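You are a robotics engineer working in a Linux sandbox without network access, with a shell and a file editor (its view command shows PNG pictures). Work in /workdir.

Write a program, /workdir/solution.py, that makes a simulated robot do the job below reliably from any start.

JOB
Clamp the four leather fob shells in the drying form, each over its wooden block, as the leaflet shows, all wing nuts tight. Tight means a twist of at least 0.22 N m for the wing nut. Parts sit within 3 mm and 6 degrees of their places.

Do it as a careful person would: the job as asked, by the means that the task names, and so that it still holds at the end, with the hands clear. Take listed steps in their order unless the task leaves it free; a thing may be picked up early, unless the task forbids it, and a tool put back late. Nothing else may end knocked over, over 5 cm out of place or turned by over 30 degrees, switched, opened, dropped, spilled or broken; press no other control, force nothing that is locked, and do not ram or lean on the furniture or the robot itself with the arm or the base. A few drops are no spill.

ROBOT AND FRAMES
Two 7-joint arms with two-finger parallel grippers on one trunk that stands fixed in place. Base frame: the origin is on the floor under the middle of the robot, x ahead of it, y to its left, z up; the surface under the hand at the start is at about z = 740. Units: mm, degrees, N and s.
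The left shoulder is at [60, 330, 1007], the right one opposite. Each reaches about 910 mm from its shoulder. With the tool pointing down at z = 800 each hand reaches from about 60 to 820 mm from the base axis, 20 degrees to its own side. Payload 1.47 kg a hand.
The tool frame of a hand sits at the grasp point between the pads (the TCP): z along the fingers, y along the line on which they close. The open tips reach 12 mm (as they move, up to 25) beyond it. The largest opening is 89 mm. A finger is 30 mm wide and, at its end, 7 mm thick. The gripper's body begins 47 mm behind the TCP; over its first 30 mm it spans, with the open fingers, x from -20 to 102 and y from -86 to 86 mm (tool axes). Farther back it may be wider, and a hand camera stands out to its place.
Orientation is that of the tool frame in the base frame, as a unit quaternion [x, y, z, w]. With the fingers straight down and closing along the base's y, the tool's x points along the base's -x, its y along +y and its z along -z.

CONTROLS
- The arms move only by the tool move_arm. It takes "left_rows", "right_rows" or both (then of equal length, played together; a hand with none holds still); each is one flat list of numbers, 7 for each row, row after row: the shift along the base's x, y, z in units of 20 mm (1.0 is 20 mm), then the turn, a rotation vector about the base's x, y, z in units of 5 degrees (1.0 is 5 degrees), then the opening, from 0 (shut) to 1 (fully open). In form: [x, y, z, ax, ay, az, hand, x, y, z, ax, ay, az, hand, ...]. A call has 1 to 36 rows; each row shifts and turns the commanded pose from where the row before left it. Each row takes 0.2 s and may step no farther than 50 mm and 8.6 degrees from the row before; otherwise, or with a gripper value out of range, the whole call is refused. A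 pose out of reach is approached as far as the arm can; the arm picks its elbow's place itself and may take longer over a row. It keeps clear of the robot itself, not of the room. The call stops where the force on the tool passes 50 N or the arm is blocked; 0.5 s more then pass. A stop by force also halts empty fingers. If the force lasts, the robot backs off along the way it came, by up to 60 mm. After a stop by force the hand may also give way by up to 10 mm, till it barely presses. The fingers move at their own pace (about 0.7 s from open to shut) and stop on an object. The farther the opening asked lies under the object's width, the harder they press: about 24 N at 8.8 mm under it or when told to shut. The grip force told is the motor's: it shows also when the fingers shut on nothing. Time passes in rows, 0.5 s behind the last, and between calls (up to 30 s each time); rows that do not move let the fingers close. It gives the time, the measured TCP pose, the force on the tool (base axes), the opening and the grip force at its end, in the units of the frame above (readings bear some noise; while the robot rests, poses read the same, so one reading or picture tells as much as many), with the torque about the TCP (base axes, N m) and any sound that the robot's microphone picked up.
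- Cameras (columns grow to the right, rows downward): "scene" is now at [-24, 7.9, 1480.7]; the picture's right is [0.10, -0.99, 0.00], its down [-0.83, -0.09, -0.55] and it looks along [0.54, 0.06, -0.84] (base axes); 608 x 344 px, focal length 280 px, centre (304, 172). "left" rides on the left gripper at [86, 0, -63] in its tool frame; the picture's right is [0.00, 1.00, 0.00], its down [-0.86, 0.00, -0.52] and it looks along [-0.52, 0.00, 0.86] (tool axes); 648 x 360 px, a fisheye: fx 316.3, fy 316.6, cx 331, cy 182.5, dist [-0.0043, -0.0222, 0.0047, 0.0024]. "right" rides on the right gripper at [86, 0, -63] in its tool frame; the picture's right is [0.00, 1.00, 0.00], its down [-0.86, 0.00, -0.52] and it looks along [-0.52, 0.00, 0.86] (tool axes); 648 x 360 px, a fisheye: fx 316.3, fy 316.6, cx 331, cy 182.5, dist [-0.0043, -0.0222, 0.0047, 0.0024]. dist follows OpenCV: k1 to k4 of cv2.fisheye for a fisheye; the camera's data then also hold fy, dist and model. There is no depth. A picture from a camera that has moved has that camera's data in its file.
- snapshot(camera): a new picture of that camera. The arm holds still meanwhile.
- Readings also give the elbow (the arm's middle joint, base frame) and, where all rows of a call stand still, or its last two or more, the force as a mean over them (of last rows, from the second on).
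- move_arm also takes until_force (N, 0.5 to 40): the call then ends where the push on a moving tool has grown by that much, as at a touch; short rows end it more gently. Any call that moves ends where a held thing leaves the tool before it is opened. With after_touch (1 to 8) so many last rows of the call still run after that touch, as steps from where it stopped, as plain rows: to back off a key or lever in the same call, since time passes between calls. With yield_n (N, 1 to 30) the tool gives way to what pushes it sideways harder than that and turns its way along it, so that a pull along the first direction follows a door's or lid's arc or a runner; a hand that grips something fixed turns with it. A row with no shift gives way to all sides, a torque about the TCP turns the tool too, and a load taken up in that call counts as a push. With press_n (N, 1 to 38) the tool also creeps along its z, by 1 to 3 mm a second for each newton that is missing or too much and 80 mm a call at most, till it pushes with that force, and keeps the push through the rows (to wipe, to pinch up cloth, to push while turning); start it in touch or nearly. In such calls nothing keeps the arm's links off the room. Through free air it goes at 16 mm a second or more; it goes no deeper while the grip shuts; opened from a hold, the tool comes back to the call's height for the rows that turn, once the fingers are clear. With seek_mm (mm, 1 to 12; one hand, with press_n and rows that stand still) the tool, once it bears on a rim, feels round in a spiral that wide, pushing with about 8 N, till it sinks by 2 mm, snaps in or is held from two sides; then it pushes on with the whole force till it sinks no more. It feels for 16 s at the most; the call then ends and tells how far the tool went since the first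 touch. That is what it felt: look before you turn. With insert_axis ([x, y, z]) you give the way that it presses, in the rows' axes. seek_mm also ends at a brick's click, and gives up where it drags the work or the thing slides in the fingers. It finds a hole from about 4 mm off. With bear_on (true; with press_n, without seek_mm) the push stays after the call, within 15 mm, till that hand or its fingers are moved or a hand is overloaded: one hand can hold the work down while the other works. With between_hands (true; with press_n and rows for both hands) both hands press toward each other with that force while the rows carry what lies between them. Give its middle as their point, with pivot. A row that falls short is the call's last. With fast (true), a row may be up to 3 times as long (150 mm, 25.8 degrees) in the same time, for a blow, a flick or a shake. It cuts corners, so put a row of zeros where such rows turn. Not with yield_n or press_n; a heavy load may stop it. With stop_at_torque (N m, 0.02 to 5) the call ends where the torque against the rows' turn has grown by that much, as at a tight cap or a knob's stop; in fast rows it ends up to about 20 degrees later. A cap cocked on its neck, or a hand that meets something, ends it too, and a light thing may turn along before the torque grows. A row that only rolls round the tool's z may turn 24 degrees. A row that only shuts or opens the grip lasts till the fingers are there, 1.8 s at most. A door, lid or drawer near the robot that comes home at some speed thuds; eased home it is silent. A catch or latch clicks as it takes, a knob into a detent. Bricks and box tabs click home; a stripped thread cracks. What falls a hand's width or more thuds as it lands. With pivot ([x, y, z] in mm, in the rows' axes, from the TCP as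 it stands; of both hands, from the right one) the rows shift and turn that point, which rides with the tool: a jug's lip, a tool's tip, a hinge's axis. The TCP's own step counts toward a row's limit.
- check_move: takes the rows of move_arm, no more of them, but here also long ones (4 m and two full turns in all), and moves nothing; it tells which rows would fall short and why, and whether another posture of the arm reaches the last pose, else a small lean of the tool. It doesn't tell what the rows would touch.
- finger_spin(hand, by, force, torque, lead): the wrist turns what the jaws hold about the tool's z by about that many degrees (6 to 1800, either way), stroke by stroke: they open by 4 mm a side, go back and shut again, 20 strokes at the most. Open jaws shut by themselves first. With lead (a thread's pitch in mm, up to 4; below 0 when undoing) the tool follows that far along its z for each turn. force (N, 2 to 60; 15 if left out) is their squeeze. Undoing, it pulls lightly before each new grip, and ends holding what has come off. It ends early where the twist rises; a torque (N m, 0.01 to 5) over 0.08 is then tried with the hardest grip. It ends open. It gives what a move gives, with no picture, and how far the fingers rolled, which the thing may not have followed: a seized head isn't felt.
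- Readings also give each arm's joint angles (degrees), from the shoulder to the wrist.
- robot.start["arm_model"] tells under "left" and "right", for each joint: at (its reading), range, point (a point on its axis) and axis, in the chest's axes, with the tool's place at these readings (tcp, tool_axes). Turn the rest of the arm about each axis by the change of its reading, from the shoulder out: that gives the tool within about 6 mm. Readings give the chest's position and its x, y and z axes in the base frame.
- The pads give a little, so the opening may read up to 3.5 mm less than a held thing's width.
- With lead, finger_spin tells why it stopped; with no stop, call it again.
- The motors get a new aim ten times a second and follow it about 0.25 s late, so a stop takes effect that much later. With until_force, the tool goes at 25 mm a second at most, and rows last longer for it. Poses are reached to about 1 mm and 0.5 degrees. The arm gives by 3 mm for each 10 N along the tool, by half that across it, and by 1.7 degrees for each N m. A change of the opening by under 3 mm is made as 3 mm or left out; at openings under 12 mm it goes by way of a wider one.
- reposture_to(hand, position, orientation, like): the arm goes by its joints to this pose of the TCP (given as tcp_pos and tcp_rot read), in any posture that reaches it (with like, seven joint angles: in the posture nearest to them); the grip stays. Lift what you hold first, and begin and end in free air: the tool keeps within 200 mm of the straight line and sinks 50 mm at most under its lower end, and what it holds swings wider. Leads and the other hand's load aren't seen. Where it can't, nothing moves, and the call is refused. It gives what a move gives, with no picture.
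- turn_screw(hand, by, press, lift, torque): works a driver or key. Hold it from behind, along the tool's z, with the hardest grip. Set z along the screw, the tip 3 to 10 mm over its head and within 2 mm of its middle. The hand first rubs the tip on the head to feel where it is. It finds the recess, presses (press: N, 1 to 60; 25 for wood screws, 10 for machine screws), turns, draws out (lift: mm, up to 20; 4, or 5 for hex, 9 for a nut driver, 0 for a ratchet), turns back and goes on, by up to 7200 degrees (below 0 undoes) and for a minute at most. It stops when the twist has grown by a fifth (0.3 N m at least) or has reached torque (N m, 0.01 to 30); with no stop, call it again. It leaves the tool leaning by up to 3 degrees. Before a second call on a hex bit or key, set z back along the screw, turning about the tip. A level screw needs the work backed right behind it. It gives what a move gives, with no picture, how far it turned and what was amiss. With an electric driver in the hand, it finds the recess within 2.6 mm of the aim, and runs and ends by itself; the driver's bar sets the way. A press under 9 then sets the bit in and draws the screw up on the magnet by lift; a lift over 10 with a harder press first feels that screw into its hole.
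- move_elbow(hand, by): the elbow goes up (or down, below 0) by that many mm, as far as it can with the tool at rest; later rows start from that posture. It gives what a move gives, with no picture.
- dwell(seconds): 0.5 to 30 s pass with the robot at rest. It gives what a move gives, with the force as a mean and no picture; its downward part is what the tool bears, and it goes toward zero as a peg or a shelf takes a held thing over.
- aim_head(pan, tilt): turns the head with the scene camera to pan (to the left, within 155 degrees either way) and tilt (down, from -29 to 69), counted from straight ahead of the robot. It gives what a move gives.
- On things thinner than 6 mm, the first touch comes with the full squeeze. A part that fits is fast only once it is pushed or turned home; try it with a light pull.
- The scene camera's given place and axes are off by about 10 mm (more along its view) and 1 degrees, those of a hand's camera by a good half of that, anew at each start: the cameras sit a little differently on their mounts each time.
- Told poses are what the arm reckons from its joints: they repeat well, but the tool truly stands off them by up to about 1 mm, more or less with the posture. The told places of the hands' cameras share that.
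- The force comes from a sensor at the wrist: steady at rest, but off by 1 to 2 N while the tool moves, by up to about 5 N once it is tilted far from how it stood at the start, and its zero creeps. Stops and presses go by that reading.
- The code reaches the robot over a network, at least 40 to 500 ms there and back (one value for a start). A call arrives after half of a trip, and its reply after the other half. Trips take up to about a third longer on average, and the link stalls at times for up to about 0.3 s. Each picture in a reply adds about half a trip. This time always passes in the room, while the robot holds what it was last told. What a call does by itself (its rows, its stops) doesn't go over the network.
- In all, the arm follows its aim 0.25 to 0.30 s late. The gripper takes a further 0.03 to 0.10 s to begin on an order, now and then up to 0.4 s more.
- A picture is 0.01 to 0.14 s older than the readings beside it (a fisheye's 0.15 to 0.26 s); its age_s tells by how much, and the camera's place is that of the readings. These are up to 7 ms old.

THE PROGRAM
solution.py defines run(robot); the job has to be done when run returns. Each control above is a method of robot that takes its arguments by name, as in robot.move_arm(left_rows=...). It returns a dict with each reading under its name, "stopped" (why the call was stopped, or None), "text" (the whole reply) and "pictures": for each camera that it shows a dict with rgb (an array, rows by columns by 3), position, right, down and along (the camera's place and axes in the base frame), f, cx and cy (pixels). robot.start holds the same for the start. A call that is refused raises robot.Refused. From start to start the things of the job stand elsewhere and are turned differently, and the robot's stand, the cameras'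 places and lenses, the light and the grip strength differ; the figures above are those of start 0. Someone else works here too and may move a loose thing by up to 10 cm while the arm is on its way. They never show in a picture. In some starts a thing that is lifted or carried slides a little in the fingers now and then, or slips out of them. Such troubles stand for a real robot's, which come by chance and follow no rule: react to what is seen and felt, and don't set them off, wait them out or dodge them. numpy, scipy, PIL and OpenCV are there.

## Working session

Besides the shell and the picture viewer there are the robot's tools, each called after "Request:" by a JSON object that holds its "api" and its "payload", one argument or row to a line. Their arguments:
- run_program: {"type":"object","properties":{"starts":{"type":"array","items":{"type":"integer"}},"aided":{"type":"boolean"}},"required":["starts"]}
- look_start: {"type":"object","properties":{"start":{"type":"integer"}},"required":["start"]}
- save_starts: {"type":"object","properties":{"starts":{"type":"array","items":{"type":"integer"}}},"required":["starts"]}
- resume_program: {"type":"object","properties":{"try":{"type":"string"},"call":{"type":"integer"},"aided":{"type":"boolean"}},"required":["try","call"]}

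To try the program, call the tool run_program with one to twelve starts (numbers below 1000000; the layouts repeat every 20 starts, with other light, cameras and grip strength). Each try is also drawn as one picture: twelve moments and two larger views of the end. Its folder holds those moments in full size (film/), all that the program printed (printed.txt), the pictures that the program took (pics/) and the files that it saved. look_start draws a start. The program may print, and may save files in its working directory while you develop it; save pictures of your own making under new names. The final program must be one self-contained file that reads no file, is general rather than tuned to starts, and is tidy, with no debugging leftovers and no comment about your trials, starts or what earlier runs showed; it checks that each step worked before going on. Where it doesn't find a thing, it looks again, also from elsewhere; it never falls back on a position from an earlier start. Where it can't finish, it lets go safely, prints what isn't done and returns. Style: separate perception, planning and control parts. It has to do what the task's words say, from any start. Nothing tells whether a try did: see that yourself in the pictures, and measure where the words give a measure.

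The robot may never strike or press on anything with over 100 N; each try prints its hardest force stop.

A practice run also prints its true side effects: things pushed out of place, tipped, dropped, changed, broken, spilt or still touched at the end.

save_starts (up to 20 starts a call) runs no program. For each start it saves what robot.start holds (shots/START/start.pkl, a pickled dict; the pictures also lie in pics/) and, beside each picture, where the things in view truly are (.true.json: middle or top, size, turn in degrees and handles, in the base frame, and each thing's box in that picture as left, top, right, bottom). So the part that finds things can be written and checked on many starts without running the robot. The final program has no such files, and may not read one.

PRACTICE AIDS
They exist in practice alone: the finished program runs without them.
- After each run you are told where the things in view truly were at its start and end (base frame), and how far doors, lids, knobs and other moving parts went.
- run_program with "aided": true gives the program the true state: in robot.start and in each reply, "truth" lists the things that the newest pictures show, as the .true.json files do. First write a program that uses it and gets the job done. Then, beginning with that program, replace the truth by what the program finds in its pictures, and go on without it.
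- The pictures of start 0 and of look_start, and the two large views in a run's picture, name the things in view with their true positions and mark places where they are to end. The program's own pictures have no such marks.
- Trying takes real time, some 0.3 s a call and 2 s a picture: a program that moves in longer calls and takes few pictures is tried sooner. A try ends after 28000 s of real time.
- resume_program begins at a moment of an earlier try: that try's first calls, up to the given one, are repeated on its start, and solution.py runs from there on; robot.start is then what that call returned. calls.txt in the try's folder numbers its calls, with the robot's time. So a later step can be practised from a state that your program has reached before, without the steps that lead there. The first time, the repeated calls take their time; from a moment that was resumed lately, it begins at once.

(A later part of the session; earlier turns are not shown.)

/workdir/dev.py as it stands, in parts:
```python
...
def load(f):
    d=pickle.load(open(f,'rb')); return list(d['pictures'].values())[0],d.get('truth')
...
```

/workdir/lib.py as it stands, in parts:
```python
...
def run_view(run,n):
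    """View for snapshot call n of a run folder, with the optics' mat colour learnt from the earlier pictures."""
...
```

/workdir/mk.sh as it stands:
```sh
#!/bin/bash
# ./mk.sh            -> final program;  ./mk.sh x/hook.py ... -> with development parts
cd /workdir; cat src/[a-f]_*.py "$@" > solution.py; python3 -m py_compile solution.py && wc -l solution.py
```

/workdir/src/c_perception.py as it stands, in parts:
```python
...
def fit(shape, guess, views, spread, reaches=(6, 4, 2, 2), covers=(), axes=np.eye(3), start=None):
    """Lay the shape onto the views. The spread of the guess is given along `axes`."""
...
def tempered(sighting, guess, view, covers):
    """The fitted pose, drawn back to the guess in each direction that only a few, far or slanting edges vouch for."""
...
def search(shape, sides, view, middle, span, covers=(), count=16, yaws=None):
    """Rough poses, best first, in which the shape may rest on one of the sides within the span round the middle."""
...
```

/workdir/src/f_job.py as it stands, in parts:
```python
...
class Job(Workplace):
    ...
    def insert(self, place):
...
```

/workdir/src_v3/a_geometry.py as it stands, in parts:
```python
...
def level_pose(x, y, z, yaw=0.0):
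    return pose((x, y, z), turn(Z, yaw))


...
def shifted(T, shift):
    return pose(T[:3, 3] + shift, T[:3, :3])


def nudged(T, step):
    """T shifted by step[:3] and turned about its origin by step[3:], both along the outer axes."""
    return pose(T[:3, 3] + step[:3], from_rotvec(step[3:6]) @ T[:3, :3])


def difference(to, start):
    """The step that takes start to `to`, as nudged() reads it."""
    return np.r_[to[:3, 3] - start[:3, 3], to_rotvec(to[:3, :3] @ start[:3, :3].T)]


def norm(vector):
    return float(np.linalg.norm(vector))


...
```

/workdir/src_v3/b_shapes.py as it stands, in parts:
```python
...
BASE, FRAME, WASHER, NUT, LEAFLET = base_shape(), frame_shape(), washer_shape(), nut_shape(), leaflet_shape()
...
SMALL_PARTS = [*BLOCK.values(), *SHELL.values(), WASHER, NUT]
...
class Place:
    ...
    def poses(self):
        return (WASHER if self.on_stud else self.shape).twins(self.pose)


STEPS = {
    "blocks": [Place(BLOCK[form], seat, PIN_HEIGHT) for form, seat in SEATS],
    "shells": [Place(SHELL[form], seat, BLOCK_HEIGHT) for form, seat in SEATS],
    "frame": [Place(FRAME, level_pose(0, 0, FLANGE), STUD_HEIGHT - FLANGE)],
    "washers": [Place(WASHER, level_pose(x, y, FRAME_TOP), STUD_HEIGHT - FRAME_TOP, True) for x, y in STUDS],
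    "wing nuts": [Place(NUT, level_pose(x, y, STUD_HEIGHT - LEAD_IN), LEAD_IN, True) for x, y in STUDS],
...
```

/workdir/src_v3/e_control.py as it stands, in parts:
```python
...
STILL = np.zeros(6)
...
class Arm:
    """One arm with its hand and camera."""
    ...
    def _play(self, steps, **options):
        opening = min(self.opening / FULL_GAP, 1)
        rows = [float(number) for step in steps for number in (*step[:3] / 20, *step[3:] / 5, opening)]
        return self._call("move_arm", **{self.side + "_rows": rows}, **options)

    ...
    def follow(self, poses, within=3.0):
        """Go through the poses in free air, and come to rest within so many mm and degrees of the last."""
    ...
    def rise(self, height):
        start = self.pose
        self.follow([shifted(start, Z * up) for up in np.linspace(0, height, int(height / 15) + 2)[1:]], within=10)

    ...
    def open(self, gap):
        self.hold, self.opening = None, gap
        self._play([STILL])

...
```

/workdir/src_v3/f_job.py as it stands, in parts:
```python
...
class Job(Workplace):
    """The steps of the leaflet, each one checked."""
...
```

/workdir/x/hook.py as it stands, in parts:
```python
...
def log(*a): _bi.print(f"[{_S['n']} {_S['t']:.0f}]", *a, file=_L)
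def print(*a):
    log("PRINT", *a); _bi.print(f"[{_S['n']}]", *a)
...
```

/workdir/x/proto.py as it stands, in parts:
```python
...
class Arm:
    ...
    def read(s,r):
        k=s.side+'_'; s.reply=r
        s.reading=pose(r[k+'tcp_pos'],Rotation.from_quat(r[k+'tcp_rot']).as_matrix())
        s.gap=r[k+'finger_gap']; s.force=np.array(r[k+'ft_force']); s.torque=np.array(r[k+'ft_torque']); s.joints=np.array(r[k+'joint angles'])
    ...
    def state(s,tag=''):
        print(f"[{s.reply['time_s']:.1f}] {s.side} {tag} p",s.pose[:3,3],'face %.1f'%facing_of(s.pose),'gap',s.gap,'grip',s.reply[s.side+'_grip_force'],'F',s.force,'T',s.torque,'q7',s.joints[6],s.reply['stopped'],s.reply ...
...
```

```bash
cd /workdir && cat > t30.py <<'EOF'
from lib import *
shapes={s.name:s for s in SMALL_PARTS+[FRAME]}
fitted={152:0,161:1,172:1,178:2,190:2,200:3,210:3,221:4}
true=level_pose(652.6,-16.5,755.4,-97.3); B=true
for n in fitted:
    v=run_view('015_start125',n)
    covers=[(p.shape,B@p.pose) for p in STEPS['blocks']+STEPS['shells'][:fitted[n]]]+([(shapes[v.meta['hold'][0]],v.tool@v.meta['hold'][1])] if v.meta['hold'] else [])
    g=shifted(B,Z*(755.5-B[2,3]))
    s=fit(BASE,g,[v],(3,3,.3,.01,.01,1.5),covers=covers); B=tempered(s,g,v,covers)
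    print(n,difference(s.pose,true)[[0,1,2,5]],difference(B,true)[[0,1,2,5]],'%.2f'%s.quality)
    for d in ((2,0),(0,2)):
        g2=shifted(g,(*d,0)); s=fit(BASE,g2,[v],(3,3,.3,.01,.01,1.5),covers=covers); print('      ',d,difference(tempered(s,g2,v,covers),B)[[0,1,2,5]])
EOF
python3 t30.py
```

```text
152 [ 0.33 -1.96 -0.2   0.12] [ 0.46 -0.35 -0.06  0.03] 0.91
       (2, 0) [ 0.22  0.17 -0.06 -0.  ]
       (0, 2) [ 0.17  1.68  0.13 -0.06]
161 [ 0.21 -1.77 -0.17 -0.14] [ 0.31 -0.9   0.01 -0.09] 0.89
       (2, 0) [ 0.19  0.13  0.03 -0.07]
       (0, 2) [0.12 1.18 0.26 0.03]
172 [ 0.44  0.49 -0.39  0.07] [ 0.39  0.3  -0.56  0.07] 0.96
       (2, 0) [ 0.62  0.03  0.3  -0.26]
       (0, 2) [0.03 0.27 0.18 0.  ]
178 [ 0.68  0.56 -0.11  0.05] [ 0.62  0.53 -0.16  0.07] 0.97
       (2, 0) [ 0.39  0.03  0.16 -0.16]
       (0, 2) [0.03 0.3  0.18 0.01]
190 [-0.48 -3.48 -0.34 -0.15] [ 0.29  0.13 -0.    0.08] 0.92
       (2, 0) [0.57 0.21 0.21 0.35]
       (0, 2) [ 0.21  1.76  0.1  -0.01]
200 [ 0.08 -3.82  0.29  0.03] [ 0.49 -0.53  0.59  0.02] 0.88
       (2, 0) [0.22 0.2  0.04 0.08]
       (0, 2) [ 0.19  1.68  0.15 -0.01]
210 [ 0.19 -0.43 -0.08  0.08] [ 0.21 -0.47 -0.08  0.08] 0.91
       (2, 0) [ 0.3  -0.03 -0.13  0.12]
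       (0, 2) [-0.03  0.74  0.01 -0.1 ]
221 [ 0.05 -0.62 -0.09 -0.1 ] [ 0.08 -0.61 -0.1  -0.08] 0.93
       (2, 0) [ 0.21 -0.01 -0.02  0.07]
       (0, 2) [-0.02  0.51 -0.03 -0.08]
```

```bash
cd /workdir && python3 - <<'EOF'
import glob,re
import numpy as np
for f in sorted(glob.glob('runs/01[345]_start*/log.txt')):
    out=[]
    for l in open(f):
        n=int(l[1:l.index(' ')]) if l[0]=='[' else 0
        m=re.search(r'form (True|False) \[([^]]*)\]',l)
        if m and n>62:
            d=np.array(m[2].split(),float)
            if np.hypot(*d[:2])>5 or abs(d[3])>2 or m[1]=='False': out.append(f'{n}:form{m[1][0]}{d.round().astype(int).tolist()}')
        m=re.search(r'identify (.*?) c\[([^]]*)\].*? -> (None|(.*?) c\[([^]]*)\])',l)
        if m and m[1]!='wing nut':
            if m[3]=='None': out.append(f'{n}:{m[1]} None')
            elif np.linalg.norm((np.array(m[2].split(),float)-np.array(m[5].split(),float))[:2])>12: out.append(f'{n}:{m[1]} moved')
        m=re.search(r'PRINT Trying again, as the (.*) slipped',l)
        if m: out.append(f'{n}:SLIP {m[1]}')
    print(f[5:17],*out[:12])
EOF
```

```text
013_start100 410:SLIP wing nut
013_start101
013_start102
013_start103
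013_start104 87:SLIP oval block
013_start105 64:SLIP oval block 180:SLIP oval shell 188:oval shell None 199:oval shell None 209:oval shell None 222:oval shell None 233:oval shell None 266:oval shell moved
013_start106
013_start107
013_start108 211:washer None 868:SLIP wing nut 883:formF[0, 0, 0, 0] 884:SLIP wing nut 899:formF[0, 0, 0, 0] 901:formF[0, 0, 0, 0] 919:formF[0, 0, 0, 0] 921:formF[0, 0, 0, 0] 923:formF[0, 0, 0, 0]
013_start109 209:washer None 643:SLIP wing nut
013_start110
013_start111
014_start102
014_start105
014_start111
015_start112 584:SLIP wing nut
015_start113
015_start114 186:square shell moved 225:washer None
015_start115 230:washer None
015_start116
015_start117 61:SLIP oval block 87:oval block moved 275:washer None
015_start118
015_start119 271:washer None
015_start120 247:washer None 353:SLIP wing nut
015_start122
015_start125
015_start131
```

```bash
cd /workdir && cat > x/drops.py <<'EOF'


# ---- fault injection (practice only): let parts go in mid-carry, and put the belief about the base off ----
import os as _os
_start = int(_os.path.basename(_os.path.realpath(".")).split("start")[-1]) if "start" in _os.path.realpath(".") else -1
log("cwd", _os.path.realpath("."), _start)
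def _inject(seed):
    rng = np.random.default_rng(seed); dropped = {}; follow = Arm.follow; insert = Job.insert; state = dict(place=None, n=0, k=int(rng.integers(3, 15)))
    def follow2(s, poses, within=3.0):
        place = state["place"]
        if s.hold and place is not None and place not in dropped and len(poses) > 2:
            dropped[place] = rng.random() < 0.6
            if dropped[place]:
                k = int(rng.integers(1, len(poses) + 1)); follow(s, poses[:k], 10)
                log("INJECT drop", s.hold.shape.name, (s.pose @ s.hold.grip)[:3, 3])
                s.opening = s.gap + 10; s._play([STILL]); s.follow = None; del s.follow
                hold, s.hold = s.hold, None; s.rise(20); s.hold = hold
                s.opening = 0; s._play([STILL]); log("INJECT still held")
        return follow(s, poses, within)
    def insert2(j, place):
        state["place"] = place; state["n"] += 1
        if state["n"] == state["k"]:
            d = np.r_[rng.uniform(-60, 60, 2), 0, 0, 0, rng.uniform(-12, 12)]; log("INJECT base", d); j.world.base = nudged(j.world.base, d)
        try: return insert(j, place)
        finally: state["place"] = None
    Arm.follow = follow2; Job.insert = insert2
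    Job.screw = lambda *a: None; Job.tighten = lambda *a: None
_run2 = run
def run(robot):
    x = robot.start["left_tcp_pos"]; log("start", x)
    if _start in _TESTED: _inject(_start)
    _run2(robot)
_TESTED = (149, 150, 142, 151)
EOF
grep -m2 -n "cwd\|real" runs/015_start125/log.txt | head -3; cat runs/015_start125/calls.txt | head -3; grep -rn "getcwd\|realpath" x/*.py | head -3
```

```text
80:[51 124] == draw_base_near real 280
97:[61 145] == complete real 308
1 3.9 s reposture_to
2 7.9 s reposture_to
3 8.9 s aim_head
x/drops.py:5:_start = int(_os.path.basename(_os.path.realpath(".")).split("start")[-1]) if "start" in _os.path.realpath(".") else -1
x/drops.py:6:log("cwd", _os.path.realpath("."), _start)
```

Request:
{"api": "save_starts", "payload": {
  "starts": [149,150,142,151,141,143,144,145,146,147,148,154]
}}

```text
shots/149: start.pkl, pics/000_scene.true.json, pics/000_right.true.json, pics/000_left.true.json
shots/150: start.pkl, pics/000_scene.true.json, pics/000_right.true.json, pics/000_left.true.json
shots/142: start.pkl, pics/000_scene.true.json, pics/000_right.true.json, pics/000_left.true.json
shots/151: start.pkl, pics/000_scene.true.json, pics/000_right.true.json, pics/000_left.true.json
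shots/141: start.pkl, pics/000_scene.true.json, pics/000_right.true.json, pics/000_left.true.json
shots/143: start.pkl, pics/000_scene.true.json, pics/000_right.true.json, pics/000_left.true.json
shots/144: start.pkl, pics/000_scene.true.json, pics/000_right.true.json, pics/000_left.true.json
shots/145: start.pkl, pics/000_scene.true.json, pics/000_right.true.json, pics/000_left.true.json
shots/146: start.pkl, pics/000_scene.true.json, pics/000_right.true.json, pics/000_left.true.json
shots/147: start.pkl, pics/000_scene.true.json, pics/000_right.true.json, pics/000_left.true.json
shots/148: start.pkl, pics/000_scene.true.json, pics/000_right.true.json, pics/000_left.true.json
shots/154: start.pkl, pics/000_scene.true.json, pics/000_right.true.json, pics/000_left.true.json
```

```bash
cd /workdir && python3 -c "
import pickle
for s in (149,150,142,151,141,143,144,145,146,147,148,154,9):
    d=pickle.load(open(f'shots/{s}/start.pkl','rb')); print(s,d['left_tcp_pos'],d['right_tcp_pos'])
"
```

```text
149 [482.3, 268.3, 990.8] [377.1, -105.4, 1079.5]
150 [436.4, 153.6, 1016.8] [477.0, -272.8, 992.0]
142 [388.8, 251.6, 1089.6] [436.0, -154.5, 1002.7]
151 [399.2, 233.6, 1060.7] [454.3, -89.4, 982.2]
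141 [382.8, 82.9, 1080.5] [395.2, -241.0, 1052.4]
143 [422.9, 186.9, 1039.8] [363.3, -145.6, 1080.9]
144 [395.8, 357.9, 1086.0] [460.0, -49.1, 992.8]
145 [439.8, 144.3, 1047.8] [408.2, -218.1, 1066.2]
146 [406.4, 221.7, 1049.3] [447.9, -118.9, 997.7]
147 [438.3, 225.2, 1007.4] [449.9, -109.7, 1012.1]
148 [385.4, 255.1, 1064.6] [453.0, -96.4, 1006.6]
154 [431.8, 338.6, 1043.2] [448.6, -114.0, 981.9]
9 [379.3, 265.2, 1084.5] [484.6, -122.5, 1026.8]
```

```bash
cd /workdir && python3 - <<'EOF'
s=open('x/drops.py').read()
a=s.index('import os as _os'); b=s.index('def _inject')
s=s[:a]+s[b:]
s=s.replace("; s.follow = None; del s.follow","")
s=s.replace('''    if _start in _TESTED: _inject(_start)
''','''    for seed, p in _TESTED.items():
        if norm(np.subtract(x, p)) < 1.5: log("INJECT on"); _inject(seed)
''').replace("_TESTED = (149, 150, 142, 151)","_TESTED = {149: (482.3, 268.3, 990.8), 150: (436.4, 153.6, 1016.8), 142: (388.8, 251.6, 1089.6), 151: (399.2, 233.6, 1060.7)}")
open('x/drops.py','w').write(s)
EOF
./mk.sh x/hook.py x/drops.py; python3 -m pyflakes solution.py 2>/dev/null | head; cd /tmp && python3 -c "
import sys; sys.path.insert(0,'/workdir'); import solution; print('ok')"
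```

```text
2189 solution.py
ok
```

Request:
{"api": "run_program", "payload": {
  "starts": [141,143,144,145,146,147,148,154,149,150,142,151],
  "aided": true
}}

```text
start 141: the program ran to its end; ended at 771 s after 397 calls; force stops 0; side effects: none; picture: runs/017_start141/film.png
truly, at the start (base frame, mm): drying form base middle [480.0, -104.0, 762.0], turned -86.0 degrees; oval form block middle [343.0, 160.0, 753.0], turned 84.0 degrees; square form block middle [280.0, 101.0, 752.0], turned -82.0 degrees; square form block middle [420.0, 121.0, 753.0], turned 32.0 degrees; oval form block middle [538.0, 115.0, 752.0], turned 178.0 degrees; oval leather shell middle [416.0, 275.0, 755.0], turned 90.0 degrees; square leather shell middle [489.0, 275.0, 755.0], turned -90.0 degrees; square leather shell middle [343.0, 275.0, 755.0], turned -90.0 degrees; oval leather shell middle [269.0, 241.0, 755.0], turned 91.0 degrees; clamp frame middle [285.0, -88.0, 759.0], turned -94.0 degrees; brass washer middle [284.0, -340.0, 756.0], turned 90.0 degrees; brass washer middle [348.0, -340.0, 756.0], turned 90.0 degrees; brass washer middle [412.0, -340.0, 756.0], turned 90.0 degrees; brass washer middle [476.0, -340.0, 756.0], turned 90.0 degrees; wing nut middle [396.0, -518.0, 748.0], turned -151.0 degrees; wing nut middle [348.0, -410.0, 757.0], turned 82.0 degrees
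truly, at the end (base frame, mm): drying form base middle [480.0, -104.0, 762.0], turned -86.0 degrees; oval leather shell middle [510.0, -56.0, 765.0], turned 95.0 degrees; square leather shell middle [517.0, -146.0, 765.0], turned -86.0 degrees; square leather shell middle [443.0, -61.0, 765.0], turned -85.0 degrees; oval leather shell middle [450.0, -152.0, 765.0], turned -85.0 degrees; clamp frame middle [480.0, -104.0, 778.0], turned -86.0 degrees; brass washer middle [444.0, -215.0, 771.0], turned 98.0 degrees; brass washer middle [426.0, 1.0, 775.0], turned 146.0 degrees; brass washer middle [427.0, 1.0, 771.0], turned 132.0 degrees; brass washer middle [533.0, -208.0, 771.0], turned 110.0 degrees; wing nut middle [396.0, -518.0, 748.0], turned -151.0 degrees; wing nut middle [348.0, -410.0, 757.0], turned 82.0 degrees; wing nut middle [412.0, -410.0, 757.0], turned 94.0 degrees; wing nut middle [560.0, -418.0, 748.0], turned -5.0 degrees; wing nut board middle [380.0, -380.0, 748.0], turned -90.0 degrees; yellow duster middle [591.0, 434.0, 750.0], its own corners [[732.0, 357.0, 741.0], [666.0, 542.0, 741.0], [487.0, 536.0, 743.0], [481.0, 360.0, 741.0]], 58% lying open
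[396] Stopping, as no washer was found.
[397] Not done: 1 of 4 washers not fitted.
[397] Not done: 4 of 4 wing nuts not fitted.
[397] Not done: 4 of 4 wing nuts not tightened.

start 143: the program ran to its end; ended at 13 s after 7 calls; force stops 0; side effects: none; picture: runs/017_start143/film.png
truly, at the start (base frame, mm): drying form base middle [590.0, 53.0, 762.0], turned -89.0 degrees; oval form block middle [457.0, 236.0, 751.0], turned 171.0 degrees; square form block middle [424.0, 320.0, 753.0], turned -20.0 degrees; square form block middle [525.0, 306.0, 753.0], turned -85.0 degrees; oval form block middle [593.0, 284.0, 753.0], turned 152.0 degrees; oval leather shell middle [518.0, 421.0, 755.0], turned 93.0 degrees; square leather shell middle [715.0, 415.0, 749.0], turned 8.0 degrees; square leather shell middle [445.0, 417.0, 755.0], turned -87.0 degrees; oval leather shell middle [373.0, 413.0, 755.0], turned -87.0 degrees; clamp frame middle [381.0, 60.0, 759.0], turned -84.0 degrees; brass washer middle [384.0, -190.0, 756.0], turned 90.0 degrees; brass washer middle [448.0, -190.0, 756.0], turned 90.0 degrees; brass washer middle [512.0, -190.0, 756.0], turned 90.0 degrees; brass washer middle [576.0, -190.0, 756.0], turned 90.0 degrees; wing nut middle [440.0, -343.0, 748.0], turned -121.0 degrees; wing nut middle [448.0, -260.0, 757.0], turned 82.0 degrees
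truly, at the end (base frame, mm): drying form base middle [590.0, 53.0, 762.0], turned -89.0 degrees; oval form block middle [457.0, 236.0, 751.0], turned 171.0 degrees; square form block middle [424.0, 320.0, 753.0], turned -20.0 degrees; square form block middle [525.0, 306.0, 753.0], turned -85.0 degrees; oval form block middle [593.0, 284.0, 753.0], turned 152.0 degrees; oval leather shell middle [518.0, 421.0, 755.0], turned 93.0 degrees; square leather shell middle [715.0, 415.0, 749.0], turned 8.0 degrees; square leather shell middle [445.0, 417.0, 755.0], turned -87.0 degrees; oval leather shell middle [373.0, 413.0, 755.0], turned -87.0 degrees; clamp frame middle [381.0, 60.0, 759.0], turned -84.0 degrees; brass washer middle [384.0, -190.0, 756.0], turned 90.0 degrees; brass washer middle [448.0, -190.0, 756.0], turned 90.0 degrees; brass washer middle [512.0, -190.0, 756.0], turned 90.0 degrees; brass washer middle [576.0, -190.0, 756.0], turned 90.0 degrees; wing nut middle [440.0, -343.0, 748.0], turned -121.0 degrees; wing nut middle [448.0, -260.0, 757.0], turned 82.0 degrees
[6] Stopping, as no hand can look there.
[7] Not done: 4 of 4 blocks not fitted.
[7] Not done: 4 of 4 shells not fitted.
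[7] Not done: 1 of 1 frame not fitted.
[7] Not done: 4 of 4 washers not fitted.
[7] Not done: 4 of 4 wing nuts not fitted.
[7] Not done: 4 of 4 wing nuts not tightened.

start 144: the program ran to its end; ended at 1685 s after 982 calls; force stops 0; side effects: none; picture: runs/017_start144/film.png
truly, at the start (base frame, mm): drying form base middle [629.0, 103.0, 762.0], turned -94.0 degrees; oval form block middle [559.0, 289.0, 750.0], turned -180.0 degrees; square form block middle [577.0, 389.0, 753.0], turned -44.0 degrees; square form block middle [502.0, 336.0, 753.0], turned 90.0 degrees; oval form block middle [657.0, 392.0, 753.0], turned 68.0 degrees; oval leather shell middle [566.0, 475.0, 755.0], turned 90.0 degrees; square leather shell middle [707.0, 494.0, 752.0], turned 12.0 degrees; square leather shell middle [493.0, 475.0, 755.0], turned -90.0 degrees; oval leather shell middle [578.0, 635.0, 749.0], turned 74.0 degrees; clamp frame middle [430.0, 96.0, 759.0], turned -93.0 degrees; brass washer middle [434.0, -140.0, 756.0], turned 90.0 degrees; brass washer middle [498.0, -140.0, 756.0], turned 90.0 degrees; brass washer middle [562.0, -140.0, 756.0], turned 90.0 degrees; brass washer middle [626.0, -140.0, 756.0], turned 90.0 degrees; wing nut middle [450.0, -299.0, 748.0], turned 63.0 degrees; wing nut middle [498.0, -210.0, 757.0], turned 82.0 degrees
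truly, at the end (base frame, mm): drying form base middle [627.0, 103.0, 762.0], turned -94.0 degrees; oval leather shell middle [664.0, 146.0, 764.0], turned 85.0 degrees; square leather shell middle [597.0, 152.0, 764.0], turned -95.0 degrees; square leather shell middle [658.0, 56.0, 764.0], turned -95.0 degrees; oval leather shell middle [590.0, 61.0, 764.0], turned -95.0 degrees; clamp frame middle [627.0, 104.0, 778.0], turned -94.0 degrees; brass washer middle [574.0, -1.0, 770.0], turned 121.0 degrees; brass washer middle [591.0, 215.0, 771.0], turned 130.0 degrees; brass washer middle [681.0, 207.0, 771.0], turned 147.0 degrees; wing nut middle [573.0, -1.0, 783.0], turned -81.0 degrees; wing nut middle [590.0, 215.0, 784.0], turned -50.0 degrees; wing nut middle [680.0, 208.0, 784.0], turned 45.0 degrees; fob shell board middle [530.0, 420.0, 743.0], turned -90.0 degrees; wing nut board middle [528.0, -180.0, 748.0], turned -90.0 degrees
[309] Trying again, as the washer does not go into its place.
[981] The shells are clamped and all wing nuts are tight.

start 145: the program ran to its end; ended at 1556 s after 925 calls; force stops 0; side effects: none; picture: runs/017_start145/film.png
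truly, at the start (base frame, mm): drying form base middle [679.0, -20.0, 762.0], turned -97.0 degrees; oval form block middle [551.0, 196.0, 753.0], turned 34.0 degrees; square form block middle [452.0, 142.0, 751.0], turned 143.0 degrees; square form block middle [634.0, 181.0, 753.0], turned -149.0 degrees; oval form block middle [721.0, 226.0, 753.0], turned 34.0 degrees; oval leather shell middle [616.0, 325.0, 755.0], turned 90.0 degrees; square leather shell middle [728.0, 322.0, 755.0], turned -75.0 degrees; square leather shell middle [543.0, 325.0, 755.0], turned -90.0 degrees; oval leather shell middle [428.0, 339.0, 754.0], turned 35.0 degrees; clamp frame middle [488.0, -33.0, 759.0], turned -94.0 degrees; brass washer middle [484.0, -290.0, 756.0], turned 90.0 degrees; brass washer middle [548.0, -290.0, 756.0], turned 90.0 degrees; brass washer middle [612.0, -290.0, 756.0], turned 90.0 degrees; brass washer middle [676.0, -290.0, 756.0], turned 90.0 degrees; wing nut middle [438.0, -370.0, 747.0], turned -55.0 degrees; wing nut middle [548.0, -360.0, 757.0], turned 82.0 degrees
truly, at the end (base frame, mm): drying form base middle [650.0, -15.0, 762.0], turned -98.0 degrees; oval leather shell middle [611.0, -56.0, 764.0], turned -98.0 degrees; square leather shell middle [678.0, -64.0, 764.0], turned -98.0 degrees; square leather shell middle [623.0, 34.0, 764.0], turned -98.0 degrees; oval leather shell middle [690.0, 25.0, 764.0], turned 83.0 degrees; clamp frame middle [650.0, -16.0, 778.0], turned -98.0 degrees; brass washer middle [710.0, 86.0, 771.0], turned 66.0 degrees; brass washer middle [592.0, -116.0, 770.0], turned 95.0 degrees; brass washer middle [621.0, 98.0, 771.0], turned 111.0 degrees; brass washer middle [681.0, -128.0, 770.0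], turned 113.0 degrees; wing nut middle [709.0, 86.0, 784.0], turned -12.0 degrees; wing nut middle [591.0, -116.0, 783.0], turned 0.0 degrees; wing nut middle [620.0, 98.0, 784.0], turned 104.0 degrees; wing nut middle [681.0, -128.0, 783.0], turned -79.0 degrees; fob shell board middle [580.0, 270.0, 743.0], turned -90.0 degrees; wing nut board middle [580.0, -330.0, 748.0], turned -90.0 degrees
[924] The shells are clamped and all wing nuts are tight.

start 146: the program ran to its end; ended at 1566 s after 900 calls; force stops 0; side effects: none; picture: runs/017_start146/film.png
truly, at the start (base frame, mm): drying form base middle [513.0, 63.0, 762.0], turned -87.0 degrees; oval form block middle [387.0, 285.0, 753.0], turned -167.0 degrees; square form block middle [586.0, 325.0, 752.0], turned -78.0 degrees; square form block middle [466.0, 310.0, 753.0], turned -88.0 degrees; oval form block middle [618.0, 250.0, 747.0], turned 95.0 degrees; oval leather shell middle [466.0, 425.0, 755.0], turned 90.0 degrees; square leather shell middle [595.0, 416.0, 753.0], turned 93.0 degrees; square leather shell middle [393.0, 425.0, 755.0], turned -90.0 degrees; oval leather shell middle [266.0, 459.0, 753.0], turned -136.0 degrees; clamp frame middle [324.0, 70.0, 759.0], turned -94.0 degrees; brass washer middle [334.0, -190.0, 756.0], turned 90.0 degrees; brass washer middle [398.0, -190.0, 756.0], turned 90.0 degrees; brass washer middle [462.0, -190.0, 756.0], turned 90.0 degrees; brass washer middle [526.0, -190.0, 756.0], turned 90.0 degrees; wing nut middle [513.0, -292.0, 754.0], turned 30.0 degrees; wing nut middle [398.0, -260.0, 757.0], turned 82.0 degrees
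truly, at the end (base frame, mm): drying form base middle [511.0, 64.0, 762.0], turned -87.0 degrees; oval leather shell middle [544.0, 110.0, 764.0], turned 92.0 degrees; square leather shell middle [548.0, 21.0, 764.0], turned 92.0 degrees; square leather shell middle [476.0, 107.0, 764.0], turned -87.0 degrees; oval leather shell middle [480.0, 17.0, 764.0], turned -88.0 degrees; clamp frame middle [511.0, 65.0, 778.0], turned -87.0 degrees; brass washer middle [552.0, 174.0, 771.0], turned -102.0 degrees; brass washer middle [471.0, -46.0, 770.0], turned 102.0 degrees; brass washer middle [462.0, 170.0, 771.0], turned 119.0 degrees; brass washer middle [562.0, -42.0, 770.0], turned 98.0 degrees; wing nut middle [551.0, 174.0, 784.0], turned 28.0 degrees; wing nut middle [461.0, 170.0, 784.0], turned 80.0 degrees; wing nut middle [561.0, -42.0, 783.0], turned 27.0 degrees; wing nut middle [471.0, -46.0, 783.0], turned -45.0 degrees; fob shell board middle [430.0, 370.0, 743.0], turned -90.0 degrees; wing nut board middle [427.0, -231.0, 748.0], turned -91.0 degrees
[899] The shells are clamped and all wing nuts are tight.

start 147: the program ran to its end; ended at 1715 s after 926 calls; force stops 0; side effects: none; picture: runs/017_start147/film.png
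truly, at the start (base frame, mm): drying form base middle [591.0, 46.0, 762.0], turned -95.0 degrees; oval form block middle [446.0, 270.0, 753.0], turned -113.0 degrees; square form block middle [332.0, 222.0, 747.0], turned 166.0 degrees; square form block middle [503.0, 260.0, 753.0], turned 92.0 degrees; oval form block middle [762.0, 386.0, 747.0], turned -58.0 degrees; oval leather shell middle [517.0, 425.0, 755.0], turned 90.0 degrees; square leather shell middle [635.0, 299.0, 754.0], turned 110.0 degrees; square leather shell middle [444.0, 425.0, 755.0], turned -90.0 degrees; oval leather shell middle [324.0, 423.0, 754.0], turned 46.0 degrees; clamp frame middle [399.0, 54.0, 759.0], turned -87.0 degrees; brass washer middle [384.0, -190.0, 756.0], turned 90.0 degrees; brass washer middle [448.0, -190.0, 756.0], turned 90.0 degrees; brass washer middle [512.0, -190.0, 756.0], turned 90.0 degrees; brass washer middle [576.0, -190.0, 756.0], turned 90.0 degrees; wing nut middle [330.0, -160.0, 748.0], turned 8.0 degrees; wing nut middle [448.0, -260.0, 757.0], turned 82.0 degrees
truly, at the end (base frame, mm): drying form base middle [588.0, 46.0, 762.0], turned -95.0 degrees; oval leather shell middle [627.0, 87.0, 764.0], turned 86.0 degrees; square leather shell middle [618.0, -2.0, 764.0], turned 85.0 degrees; square leather shell middle [559.0, 93.0, 764.0], turned -96.0 degrees; oval leather shell middle [551.0, 3.0, 764.0], turned -95.0 degrees; clamp frame middle [589.0, 46.0, 778.0], turned -95.0 degrees; brass washer middle [534.0, -58.0, 770.0], turned 103.0 degrees; brass washer middle [554.0, 158.0, 771.0], turned 121.0 degrees; brass washer middle [623.0, -66.0, 770.0], turned 97.0 degrees; brass washer middle [643.0, 149.0, 771.0], turned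 177.0 degrees; wing nut middle [553.0, 158.0, 784.0], turned 26.0 degrees; wing nut middle [533.0, -58.0, 783.0], turned 2.0 degrees; wing nut middle [623.0, -66.0, 783.0], turned 15.0 degrees; wing nut middle [643.0, 149.0, 784.0], turned 23.0 degrees; fob shell board middle [480.0, 370.0, 743.0], turned -90.0 degrees; wing nut board middle [479.0, -229.0, 748.0], turned -90.0 degrees
[176] Trying again, as the left arm was stopped in row 3 (left hand): the held thing left the tool; the commanded pose is now the measured one.
[210] Trying again, as the square shell slipped out of the fingers.
[925] The shells are clamped and all wing nuts are tight.

start 148: the program ran to its end; ended at 1510 s after 981 calls; force stops 0; side effects: none; picture: runs/017_start148/film.png
truly, at the start (base frame, mm): drying form base middle [592.0, 71.0, 762.0], turned -97.0 degrees; oval form block middle [444.0, 299.0, 753.0], turned 83.0 degrees; square form block middle [387.0, 237.0, 751.0], turned -22.0 degrees; square form block middle [530.0, 259.0, 753.0], turned 77.0 degrees; oval form block middle [637.0, 305.0, 752.0], turned 45.0 degrees; oval leather shell middle [518.0, 414.0, 755.0], turned 89.0 degrees; square leather shell middle [591.0, 413.0, 755.0], turned -91.0 degrees; square leather shell middle [445.0, 414.0, 755.0], turned -91.0 degrees; oval leather shell middle [322.0, 435.0, 753.0], turned 79.0 degrees; clamp frame middle [375.0, 68.0, 759.0], turned -94.0 degrees; brass washer middle [379.0, -197.0, 756.0], turned 92.0 degrees; brass washer middle [443.0, -195.0, 756.0], turned 92.0 degrees; brass washer middle [507.0, -193.0, 756.0], turned 92.0 degrees; brass washer middle [571.0, -191.0, 756.0], turned 92.0 degrees; wing nut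 middle [388.0, -119.0, 748.0], turned -71.0 degrees; wing nut middle [445.0, -265.0, 757.0], turned 84.0 degrees
truly, at the end (base frame, mm): drying form base middle [589.0, 71.0, 762.0], turned -97.0 degrees; oval leather shell middle [551.0, 29.0, 764.0], turned -97.0 degrees; square leather shell middle [618.0, 21.0, 764.0], turned -97.0 degrees; square leather shell middle [560.0, 119.0, 764.0], turned -97.0 degrees; oval leather shell middle [629.0, 111.0, 764.0], turned 83.0 degrees; clamp frame middle [589.0, 70.0, 778.0], turned -97.0 degrees; brass washer middle [532.0, -31.0, 770.0], turned 89.0 degrees; brass washer middle [558.0, 183.0, 771.0], turned 146.0 degrees; brass washer middle [622.0, -42.0, 770.0], turned 106.0 degrees; brass washer middle [648.0, 172.0, 771.0], turned 172.0 degrees; wing nut middle [621.0, -42.0, 783.0], turned 46.0 degrees; wing nut middle [647.0, 173.0, 784.0], turned -87.0 degrees; wing nut middle [532.0, -31.0, 783.0], turned 8.0 degrees; wing nut middle [557.0, 183.0, 784.0], turned 26.0 degrees; wing nut board middle [477.0, -234.0, 748.0], turned -88.0 degrees; fob shell board middle [481.0, 359.0, 743.0], turned -91.0 degrees
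[979] The shells are clamped and all wing nuts are tight.

start 154: the program ran to its end; ended at 1593 s after 1004 calls; force stops 0; side effects: none; picture: runs/017_start154/film.png
truly, at the start (base frame, mm): drying form base middle [613.0, 92.0, 762.0], turned -91.0 degrees; oval form block middle [481.0, 321.0, 753.0], turned 143.0 degrees; square form block middle [499.0, 588.0, 747.0], turned 132.0 degrees; square form block middle [570.0, 348.0, 753.0], turned -87.0 degrees; oval form block middle [671.0, 312.0, 753.0], turned 142.0 degrees; oval leather shell middle [568.0, 463.0, 755.0], turned 91.0 degrees; square leather shell middle [694.0, 433.0, 753.0], turned -135.0 degrees; square leather shell middle [495.0, 462.0, 755.0], turned -89.0 degrees; oval leather shell middle [407.0, 525.0, 754.0], turned -62.0 degrees; clamp frame middle [421.0, 93.0, 759.0], turned -89.0 degrees; brass washer middle [435.0, -140.0, 756.0], turned 89.0 degrees; brass washer middle [499.0, -141.0, 756.0], turned 89.0 degrees; brass washer middle [563.0, -142.0, 756.0], turned 89.0 degrees; brass washer middle [627.0, -144.0, 756.0], turned 89.0 degrees; wing nut middle [429.0, -314.0, 748.0], turned 138.0 degrees; wing nut middle [497.0, -211.0, 757.0], turned 81.0 degrees
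truly, at the end (base frame, mm): drying form base middle [612.0, 92.0, 762.0], turned -91.0 degrees; oval leather shell middle [578.0, 47.0, 764.0], turned -91.0 degrees; square leather shell middle [646.0, 46.0, 764.0], turned 89.0 degrees; square leather shell middle [580.0, 137.0, 764.0], turned -91.0 degrees; oval leather shell middle [648.0, 136.0, 764.0], turned 89.0 degrees; clamp frame middle [613.0, 92.0, 778.0], turned -91.0 degrees; brass washer middle [660.0, 199.0, 771.0], turned 133.0 degrees; brass washer middle [564.0, -14.0, 770.0], turned 114.0 degrees; brass washer middle [570.0, 201.0, 771.0], turned 103.0 degrees; brass washer middle [655.0, -17.0, 770.0], turned 102.0 degrees; wing nut middle [659.0, 199.0, 784.0], turned 15.0 degrees; wing nut middle [569.0, 201.0, 784.0], turned 69.0 degrees; wing nut middle [654.0, -17.0, 783.0], turned 19.0 degrees; wing nut middle [564.0, -15.0, 783.0], turned 131.0 degrees; fob shell board middle [533.0, 407.0, 743.0], turned -89.0 degrees; wing nut board middle [530.0, -182.0, 748.0], turned -91.0 degrees
[68] Trying again, as the oval block slipped out of the fingers.
[1003] The shells are clamped and all wing nuts are tight.

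start 149: the program ran to its end; ended at 1032 s after 665 calls; force stops 0; side effects: none; picture: runs/017_start149/film.png
truly, at the start (base frame, mm): drying form base middle [543.0, 68.0, 762.0], turned -84.0 degrees; oval form block middle [382.0, 245.0, 752.0], turned -82.0 degrees; square form block middle [301.0, 278.0, 753.0], turned 174.0 degrees; square form block middle [478.0, 290.0, 753.0], turned 2.0 degrees; oval form block middle [568.0, 261.0, 753.0], turned 101.0 degrees; oval leather shell middle [466.0, 425.0, 755.0], turned 90.0 degrees; square leather shell middle [645.0, 369.0, 749.0], turned 62.0 degrees; square leather shell middle [393.0, 425.0, 755.0], turned -90.0 degrees; oval leather shell middle [293.0, 384.0, 755.0], turned 41.0 degrees; clamp frame middle [331.0, 48.0, 759.0], turned -89.0 degrees; brass washer middle [334.0, -190.0, 756.0], turned 90.0 degrees; brass washer middle [398.0, -190.0, 756.0], turned 90.0 degrees; brass washer middle [462.0, -190.0, 756.0], turned 90.0 degrees; brass washer middle [526.0, -190.0, 756.0], turned 90.0 degrees; wing nut middle [391.0, -370.0, 748.0], turned -118.0 degrees; wing nut middle [398.0, -260.0, 757.0], turned 82.0 degrees
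truly, at the end (base frame, mm): drying form base middle [543.0, 68.0, 762.0], turned -84.0 degrees; oval leather shell middle [573.0, 116.0, 765.0], turned 95.0 degrees; square leather shell middle [582.0, 27.0, 765.0], turned -84.0 degrees; square leather shell middle [505.0, 109.0, 765.0], turned -84.0 degrees; oval leather shell middle [514.0, 21.0, 765.0], turned -84.0 degrees; clamp frame middle [543.0, 68.0, 778.0], turned -84.0 degrees; brass washer middle [510.0, -44.0, 771.0], turned 110.0 degrees; brass washer middle [488.0, 172.0, 771.0], turned 140.0 degrees; brass washer middle [599.0, -35.0, 771.0], turned 109.0 degrees; wing nut middle [391.0, -370.0, 748.0], turned -118.0 degrees; wing nut middle [395.0, -262.0, 757.0], turned 83.0 degrees; wing nut middle [460.0, -261.0, 757.0], turned 95.0 degrees; wing nut middle [661.0, -72.0, 748.0], turned -8.0 degrees; fob shell board middle [430.0, 370.0, 743.0], turned -90.0 degrees; wing nut board middle [427.0, -231.0, 748.0], turned -90.0 degrees; yellow duster middle [641.0, 584.0, 750.0], its own corners [[782.0, 507.0, 741.0], [717.0, 692.0, 741.0], [538.0, 686.0, 743.0], [531.0, 509.0, 741.0]], 58% lying open
[67] Trying again, as the oval block slipped out of the fingers.
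[107] Trying again, as the square block slipped out of the fingers.
[130] Trying again, as the oval block slipped out of the fingers.
[198] Trying again, as the oval shell slipped out of the fingers.
[222] Trying again, as the square shell slipped out of the fingers.
[294] Trying again, as the frame slipped out of the fingers.
[366] Trying again, as the washer slipped out of the fingers.
[401] Trying again, as the fingers closed to 0 mm, not 24 mm.
[416] Trying again, as the fingers closed to 0 mm, not 24 mm.
[428] Trying again, as the fingers closed to 0 mm, not 24 mm.
[448] Trying again, as the washer slipped out of the fingers.
[476] Trying again, as the washer does not go into its place.
[532] Trying again, as the wing nut slipped out of the fingers.
[549] Trying again, as the wing nut slipped out of the fingers.
[586] Trying again, as the wing nut slipped out of the fingers.
[595] Trying again, as a wing nut is out of reach.
[603] Trying again, as a wing nut is out of reach.
[609] Trying again, as a wing nut is out of reach.
[615] Trying again, as a wing nut is out of reach.
[621] Trying again, as a wing nut is out of reach.
[627] Trying again, as a wing nut is out of reach.
[633] Trying again, as a wing nut is out of reach.
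[639] Trying again, as a wing nut is out of reach.
[645] Trying again, as a wing nut is out of reach.
[651] Trying again, as a wing nut is out of reach.
[657] Trying again, as a wing nut is out of reach.
[663] Stopping, as a wing nut could not be fitted.
[665] Not done: 4 of 4 wing nuts not fitted.
[665] Not done: 4 of 4 wing nuts not tightened.

start 150: the program ran to its end; ended at 990 s after 585 calls; force stops 0; side effects: none; picture: runs/017_start150/film.png
truly, at the start (base frame, mm): drying form base middle [598.0, -59.0, 762.0], turned -88.0 degrees; oval form block middle [439.0, 158.0, 753.0], turned -40.0 degrees; square form block middle [454.0, 446.0, 747.0], turned 4.0 degrees; square form block middle [514.0, 206.0, 753.0], turned -89.0 degrees; oval form block middle [629.0, 153.0, 752.0], turned -84.0 degrees; oval leather shell middle [516.0, 322.0, 755.0], turned 89.0 degrees; square leather shell middle [613.0, 333.0, 755.0], turned -53.0 degrees; square leather shell middle [443.0, 323.0, 755.0], turned -91.0 degrees; oval leather shell middle [317.0, 258.0, 753.0], turned 50.0 degrees; clamp frame middle [385.0, -21.0, 759.0], turned -92.0 degrees; brass washer middle [384.0, -290.0, 756.0], turned 90.0 degrees; brass washer middle [448.0, -290.0, 756.0], turned 90.0 degrees; brass washer middle [512.0, -290.0, 756.0], turned 90.0 degrees; brass washer middle [576.0, -290.0, 756.0], turned 90.0 degrees; wing nut middle [307.0, -316.0, 748.0], turned -164.0 degrees; wing nut middle [448.0, -360.0, 757.0], turned 82.0 degrees
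truly, at the end (base frame, mm): drying form base middle [597.0, -60.0, 762.0], turned -88.0 degrees; oval leather shell middle [565.0, -106.0, 765.0], turned -87.0 degrees; square leather shell middle [634.0, -104.0, 765.0], turned 92.0 degrees; square leather shell middle [562.0, -17.0, 765.0], turned -88.0 degrees; oval leather shell middle [630.0, -15.0, 765.0], turned 93.0 degrees; clamp frame middle [597.0, -60.0, 778.0], turned -88.0 degrees; brass washer middle [638.0, 50.0, 771.0], turned 106.0 degrees; brass washer middle [557.0, -169.0, 771.0], turned 107.0 degrees; brass washer middle [549.0, 46.0, 771.0], turned 131.0 degrees; brass washer middle [646.0, -166.0, 771.0], turned 112.0 degrees; wing nut middle [556.0, -170.0, 791.0], turned 62.0 degrees; wing nut middle [548.0, 46.0, 791.0], turned 121.0 degrees; wing nut middle [646.0, -166.0, 791.0], turned 122.0 degrees; wing nut middle [638.0, 50.0, 791.0], turned 65.0 degrees; wing nut board middle [480.0, -330.0, 748.0], turned -90.0 degrees; fob shell board middle [479.0, 267.0, 743.0], turned -91.0 degrees
[109] Trying again, as the oval block slipped out of the fingers.
[225] Trying again, as the oval shell slipped out of the fingers.
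[305] Trying again, as the washer slipped out of the fingers.
[356] Trying again, as the washer slipped out of the fingers.
[429] Trying again, as the wing nut slipped out of the fingers.
[489] Trying again, as the wing nut slipped out of the fingers.
[551] Trying again, as the wing nut slipped out of the fingers.
[581] The shells are clamped and all wing nuts are tight.
[585] Not done: 4 of 4 wing nuts not tightened.

start 142: the program ran to its end; ended at 980 s after 622 calls; force stops 0; side effects: none; picture: runs/017_start142/film.png
truly, at the start (base frame, mm): drying form base middle [476.0, 31.0, 762.0], turned -84.0 degrees; oval form block middle [398.0, 295.0, 753.0], turned 99.0 degrees; square form block middle [233.0, 320.0, 753.0], turned -124.0 degrees; square form block middle [332.0, 242.0, 751.0], turned 169.0 degrees; oval form block middle [488.0, 246.0, 752.0], turned 114.0 degrees; oval leather shell middle [416.0, 425.0, 755.0], turned 90.0 degrees; square leather shell middle [514.0, 446.0, 755.0], turned 95.0 degrees; square leather shell middle [343.0, 425.0, 755.0], turned -90.0 degrees; oval leather shell middle [270.0, 425.0, 755.0], turned -90.0 degrees; clamp frame middle [288.0, 44.0, 759.0], turned -83.0 degrees; brass washer middle [284.0, -190.0, 756.0], turned 90.0 degrees; brass washer middle [348.0, -190.0, 756.0], turned 90.0 degrees; brass washer middle [412.0, -190.0, 756.0], turned 90.0 degrees; brass washer middle [476.0, -190.0, 756.0], turned 90.0 degrees; wing nut middle [488.0, -271.0, 754.0], turned 75.0 degrees; wing nut middle [348.0, -260.0, 757.0], turned 82.0 degrees
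truly, at the end (base frame, mm): drying form base middle [476.0, 31.0, 762.0], turned -84.0 degrees; oval leather shell middle [506.0, 79.0, 765.0], turned 95.0 degrees; square leather shell middle [515.0, -10.0, 765.0], turned -84.0 degrees; square leather shell middle [438.0, 72.0, 765.0], turned -84.0 degrees; oval leather shell middle [447.0, -17.0, 765.0], turned -84.0 degrees; clamp frame middle [477.0, 31.0, 778.0], turned -84.0 degrees; brass washer middle [406.0, -105.0, 752.0], turned -65.0 degrees; brass washer middle [421.0, 134.0, 771.0], turned 121.0 degrees; brass washer middle [442.0, -81.0, 771.0], turned 2.0 degrees; brass washer middle [532.0, -72.0, 771.0], turned 60.0 degrees; wing nut middle [488.0, -273.0, 754.0], turned 75.0 degrees; wing nut middle [348.0, -260.0, 757.0], turned 82.0 degrees; wing nut middle [412.0, -260.0, 757.0], turned 94.0 degrees; wing nut middle [390.0, -345.0, 748.0], turned -120.0 degrees; fob shell board middle [380.0, 370.0, 743.0], turned -90.0 degrees; wing nut board middle [380.0, -230.0, 748.0], turned -90.0 degrees
[67] Trying again, as the oval block slipped out of the fingers.
[82] Trying again, as the oval block slipped out of the fingers.
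[139] Trying again, as the oval block slipped out of the fingers.
[177] Trying again, as the square block slipped out of the fingers.
[215] Trying again, as the oval shell slipped out of the fingers.
[273] Trying again, as the oval shell slipped out of the fingers.
[354] Trying again, as the washer slipped out of the fingers.
[391] Trying again, as the washer slipped out of the fingers.
[427] Trying again, as the washer slipped out of the fingers.
[462] Trying again, as the fingers closed to 0 mm, not 24 mm.
[476] Trying again, as the fingers closed to 0 mm, not 24 mm.
[503] Trying again, as the fingers closed to 0 mm, not 24 mm.
[622] Not done: 1 of 4 washers not fitted.
[622] Not done: 4 of 4 wing nuts not fitted.
[622] Not done: 4 of 4 wing nuts not tightened.
tch
    part = self.examine(part, place)
  File "solution.py", line 2113, in g
    try: r = f(*a, **k)
             ~^^^^^^^^^
  File "solution.py", line 1777, in examine
    seen = identify(part, views)
  File "solution.py", line 2117, in g
    if after: after(r, *a, **k)
              ~~~~~^^^^^^^^^^^^
  File "solution.py", line 2124, in <lambda>
    _wrap(_G, "identify", after=lambda r, p, v: log("identify", _s(p), "->", _s(r), _true((r or p).centre)))
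                                                                                    ~~~~~^^^^^^^^^^^^^^^^^
  File "solution.py", line 2091, in _true
    t = min(_S["truth"], key=lambda t: norm(np.array(t["centre"]) - c)); return f" TRUE {t['name']} {t['centre']} yaw {t['yaw']} tilt {t['tilt']}"
                                                                                                                       ~^^^^^^^
KeyError: 'yaw'

start 151: the program ran to its end; ended at 1857 s after 1052 calls; force stops 0; side effects: none; picture: runs/017_start151/film.png
truly, at the start (base frame, mm): drying form base middle [471.0, 45.0, 762.0], turned -94.0 degrees; oval form block middle [345.0, 283.0, 753.0], turned 179.0 degrees; square form block middle [259.0, 334.0, 753.0], turned -82.0 degrees; square form block middle [414.0, 296.0, 753.0], turned -91.0 degrees; oval form block middle [674.0, 378.0, 747.0], turned -69.0 degrees; oval leather shell middle [419.0, 411.0, 755.0], turned 87.0 degrees; square leather shell middle [540.0, 319.0, 753.0], turned 175.0 degrees; square leather shell middle [347.0, 414.0, 755.0], turned -93.0 degrees; oval leather shell middle [246.0, 490.0, 753.0], turned 106.0 degrees; clamp frame middle [298.0, 84.0, 759.0], turned -88.0 degrees; brass washer middle [284.0, -190.0, 756.0], turned 90.0 degrees; brass washer middle [348.0, -190.0, 756.0], turned 90.0 degrees; brass washer middle [412.0, -190.0, 756.0], turned 90.0 degrees; brass washer middle [476.0, -190.0, 756.0], turned 90.0 degrees; wing nut middle [272.0, -92.0, 748.0], turned 0.0 degrees; wing nut middle [348.0, -260.0, 757.0], turned 82.0 degrees
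truly, at the end (base frame, mm): drying form base middle [469.0, 46.0, 762.0], turned -95.0 degrees; oval leather shell middle [431.0, 4.0, 765.0], turned -96.0 degrees; square leather shell middle [499.0, -2.0, 765.0], turned 85.0 degrees; square leather shell middle [439.0, 94.0, 765.0], turned -95.0 degrees; oval leather shell middle [507.0, 87.0, 765.0], turned 84.0 degrees; clamp frame middle [469.0, 46.0, 778.0], turned -95.0 degrees; brass washer middle [524.0, 149.0, 771.0], turned -172.0 degrees; brass washer middle [414.0, -58.0, 771.0], turned 100.0 degrees; brass washer middle [434.0, 158.0, 771.0], turned 106.0 degrees; brass washer middle [504.0, -66.0, 771.0], turned 100.0 degrees; wing nut middle [524.0, 149.0, 791.0], turned -95.0 degrees; wing nut middle [504.0, -66.0, 791.0], turned 85.0 degrees; wing nut middle [414.0, -58.0, 791.0], turned 84.0 degrees; wing nut middle [434.0, 157.0, 791.0], turned -35.0 degrees; fob shell board middle [380.0, 358.0, 743.0], turned -93.0 degrees; wing nut board middle [378.0, -236.0, 748.0], turned -89.0 degrees
[67] Trying again, as the oval block slipped out of the fingers.
[82] Trying again, as the fingers closed to 9 mm, not 57 mm.
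[164] Trying again, as the square block slipped out of the fingers.
[203] Trying again, as the oval shell slipped out of the fingers.
[262] Trying again, as the oval shell slipped out of the fingers.
[523] Trying again, as the square shell slipped out of the fingers.
[562] Trying again, as the frame slipped out of the fingers.
[633] Trying again, as the washer slipped out of the fingers.
[725] Trying again, as the washer does not go into its place.
[825] Trying again, as the wing nut slipped out of the fingers.
[870] Trying again, as the wing nut slipped out of the fingers.
[919] Trying again, as the wing nut slipped out of the fingers.
[936] Trying again, as the fingers closed to 0 mm, not 37 mm.
[1014] Trying again, as the wing nut slipped out of the fingers.
[1051] The shells are clamped and all wing nuts are tight.
[1052] Not done: 4 of 4 wing nuts not tightened.
```

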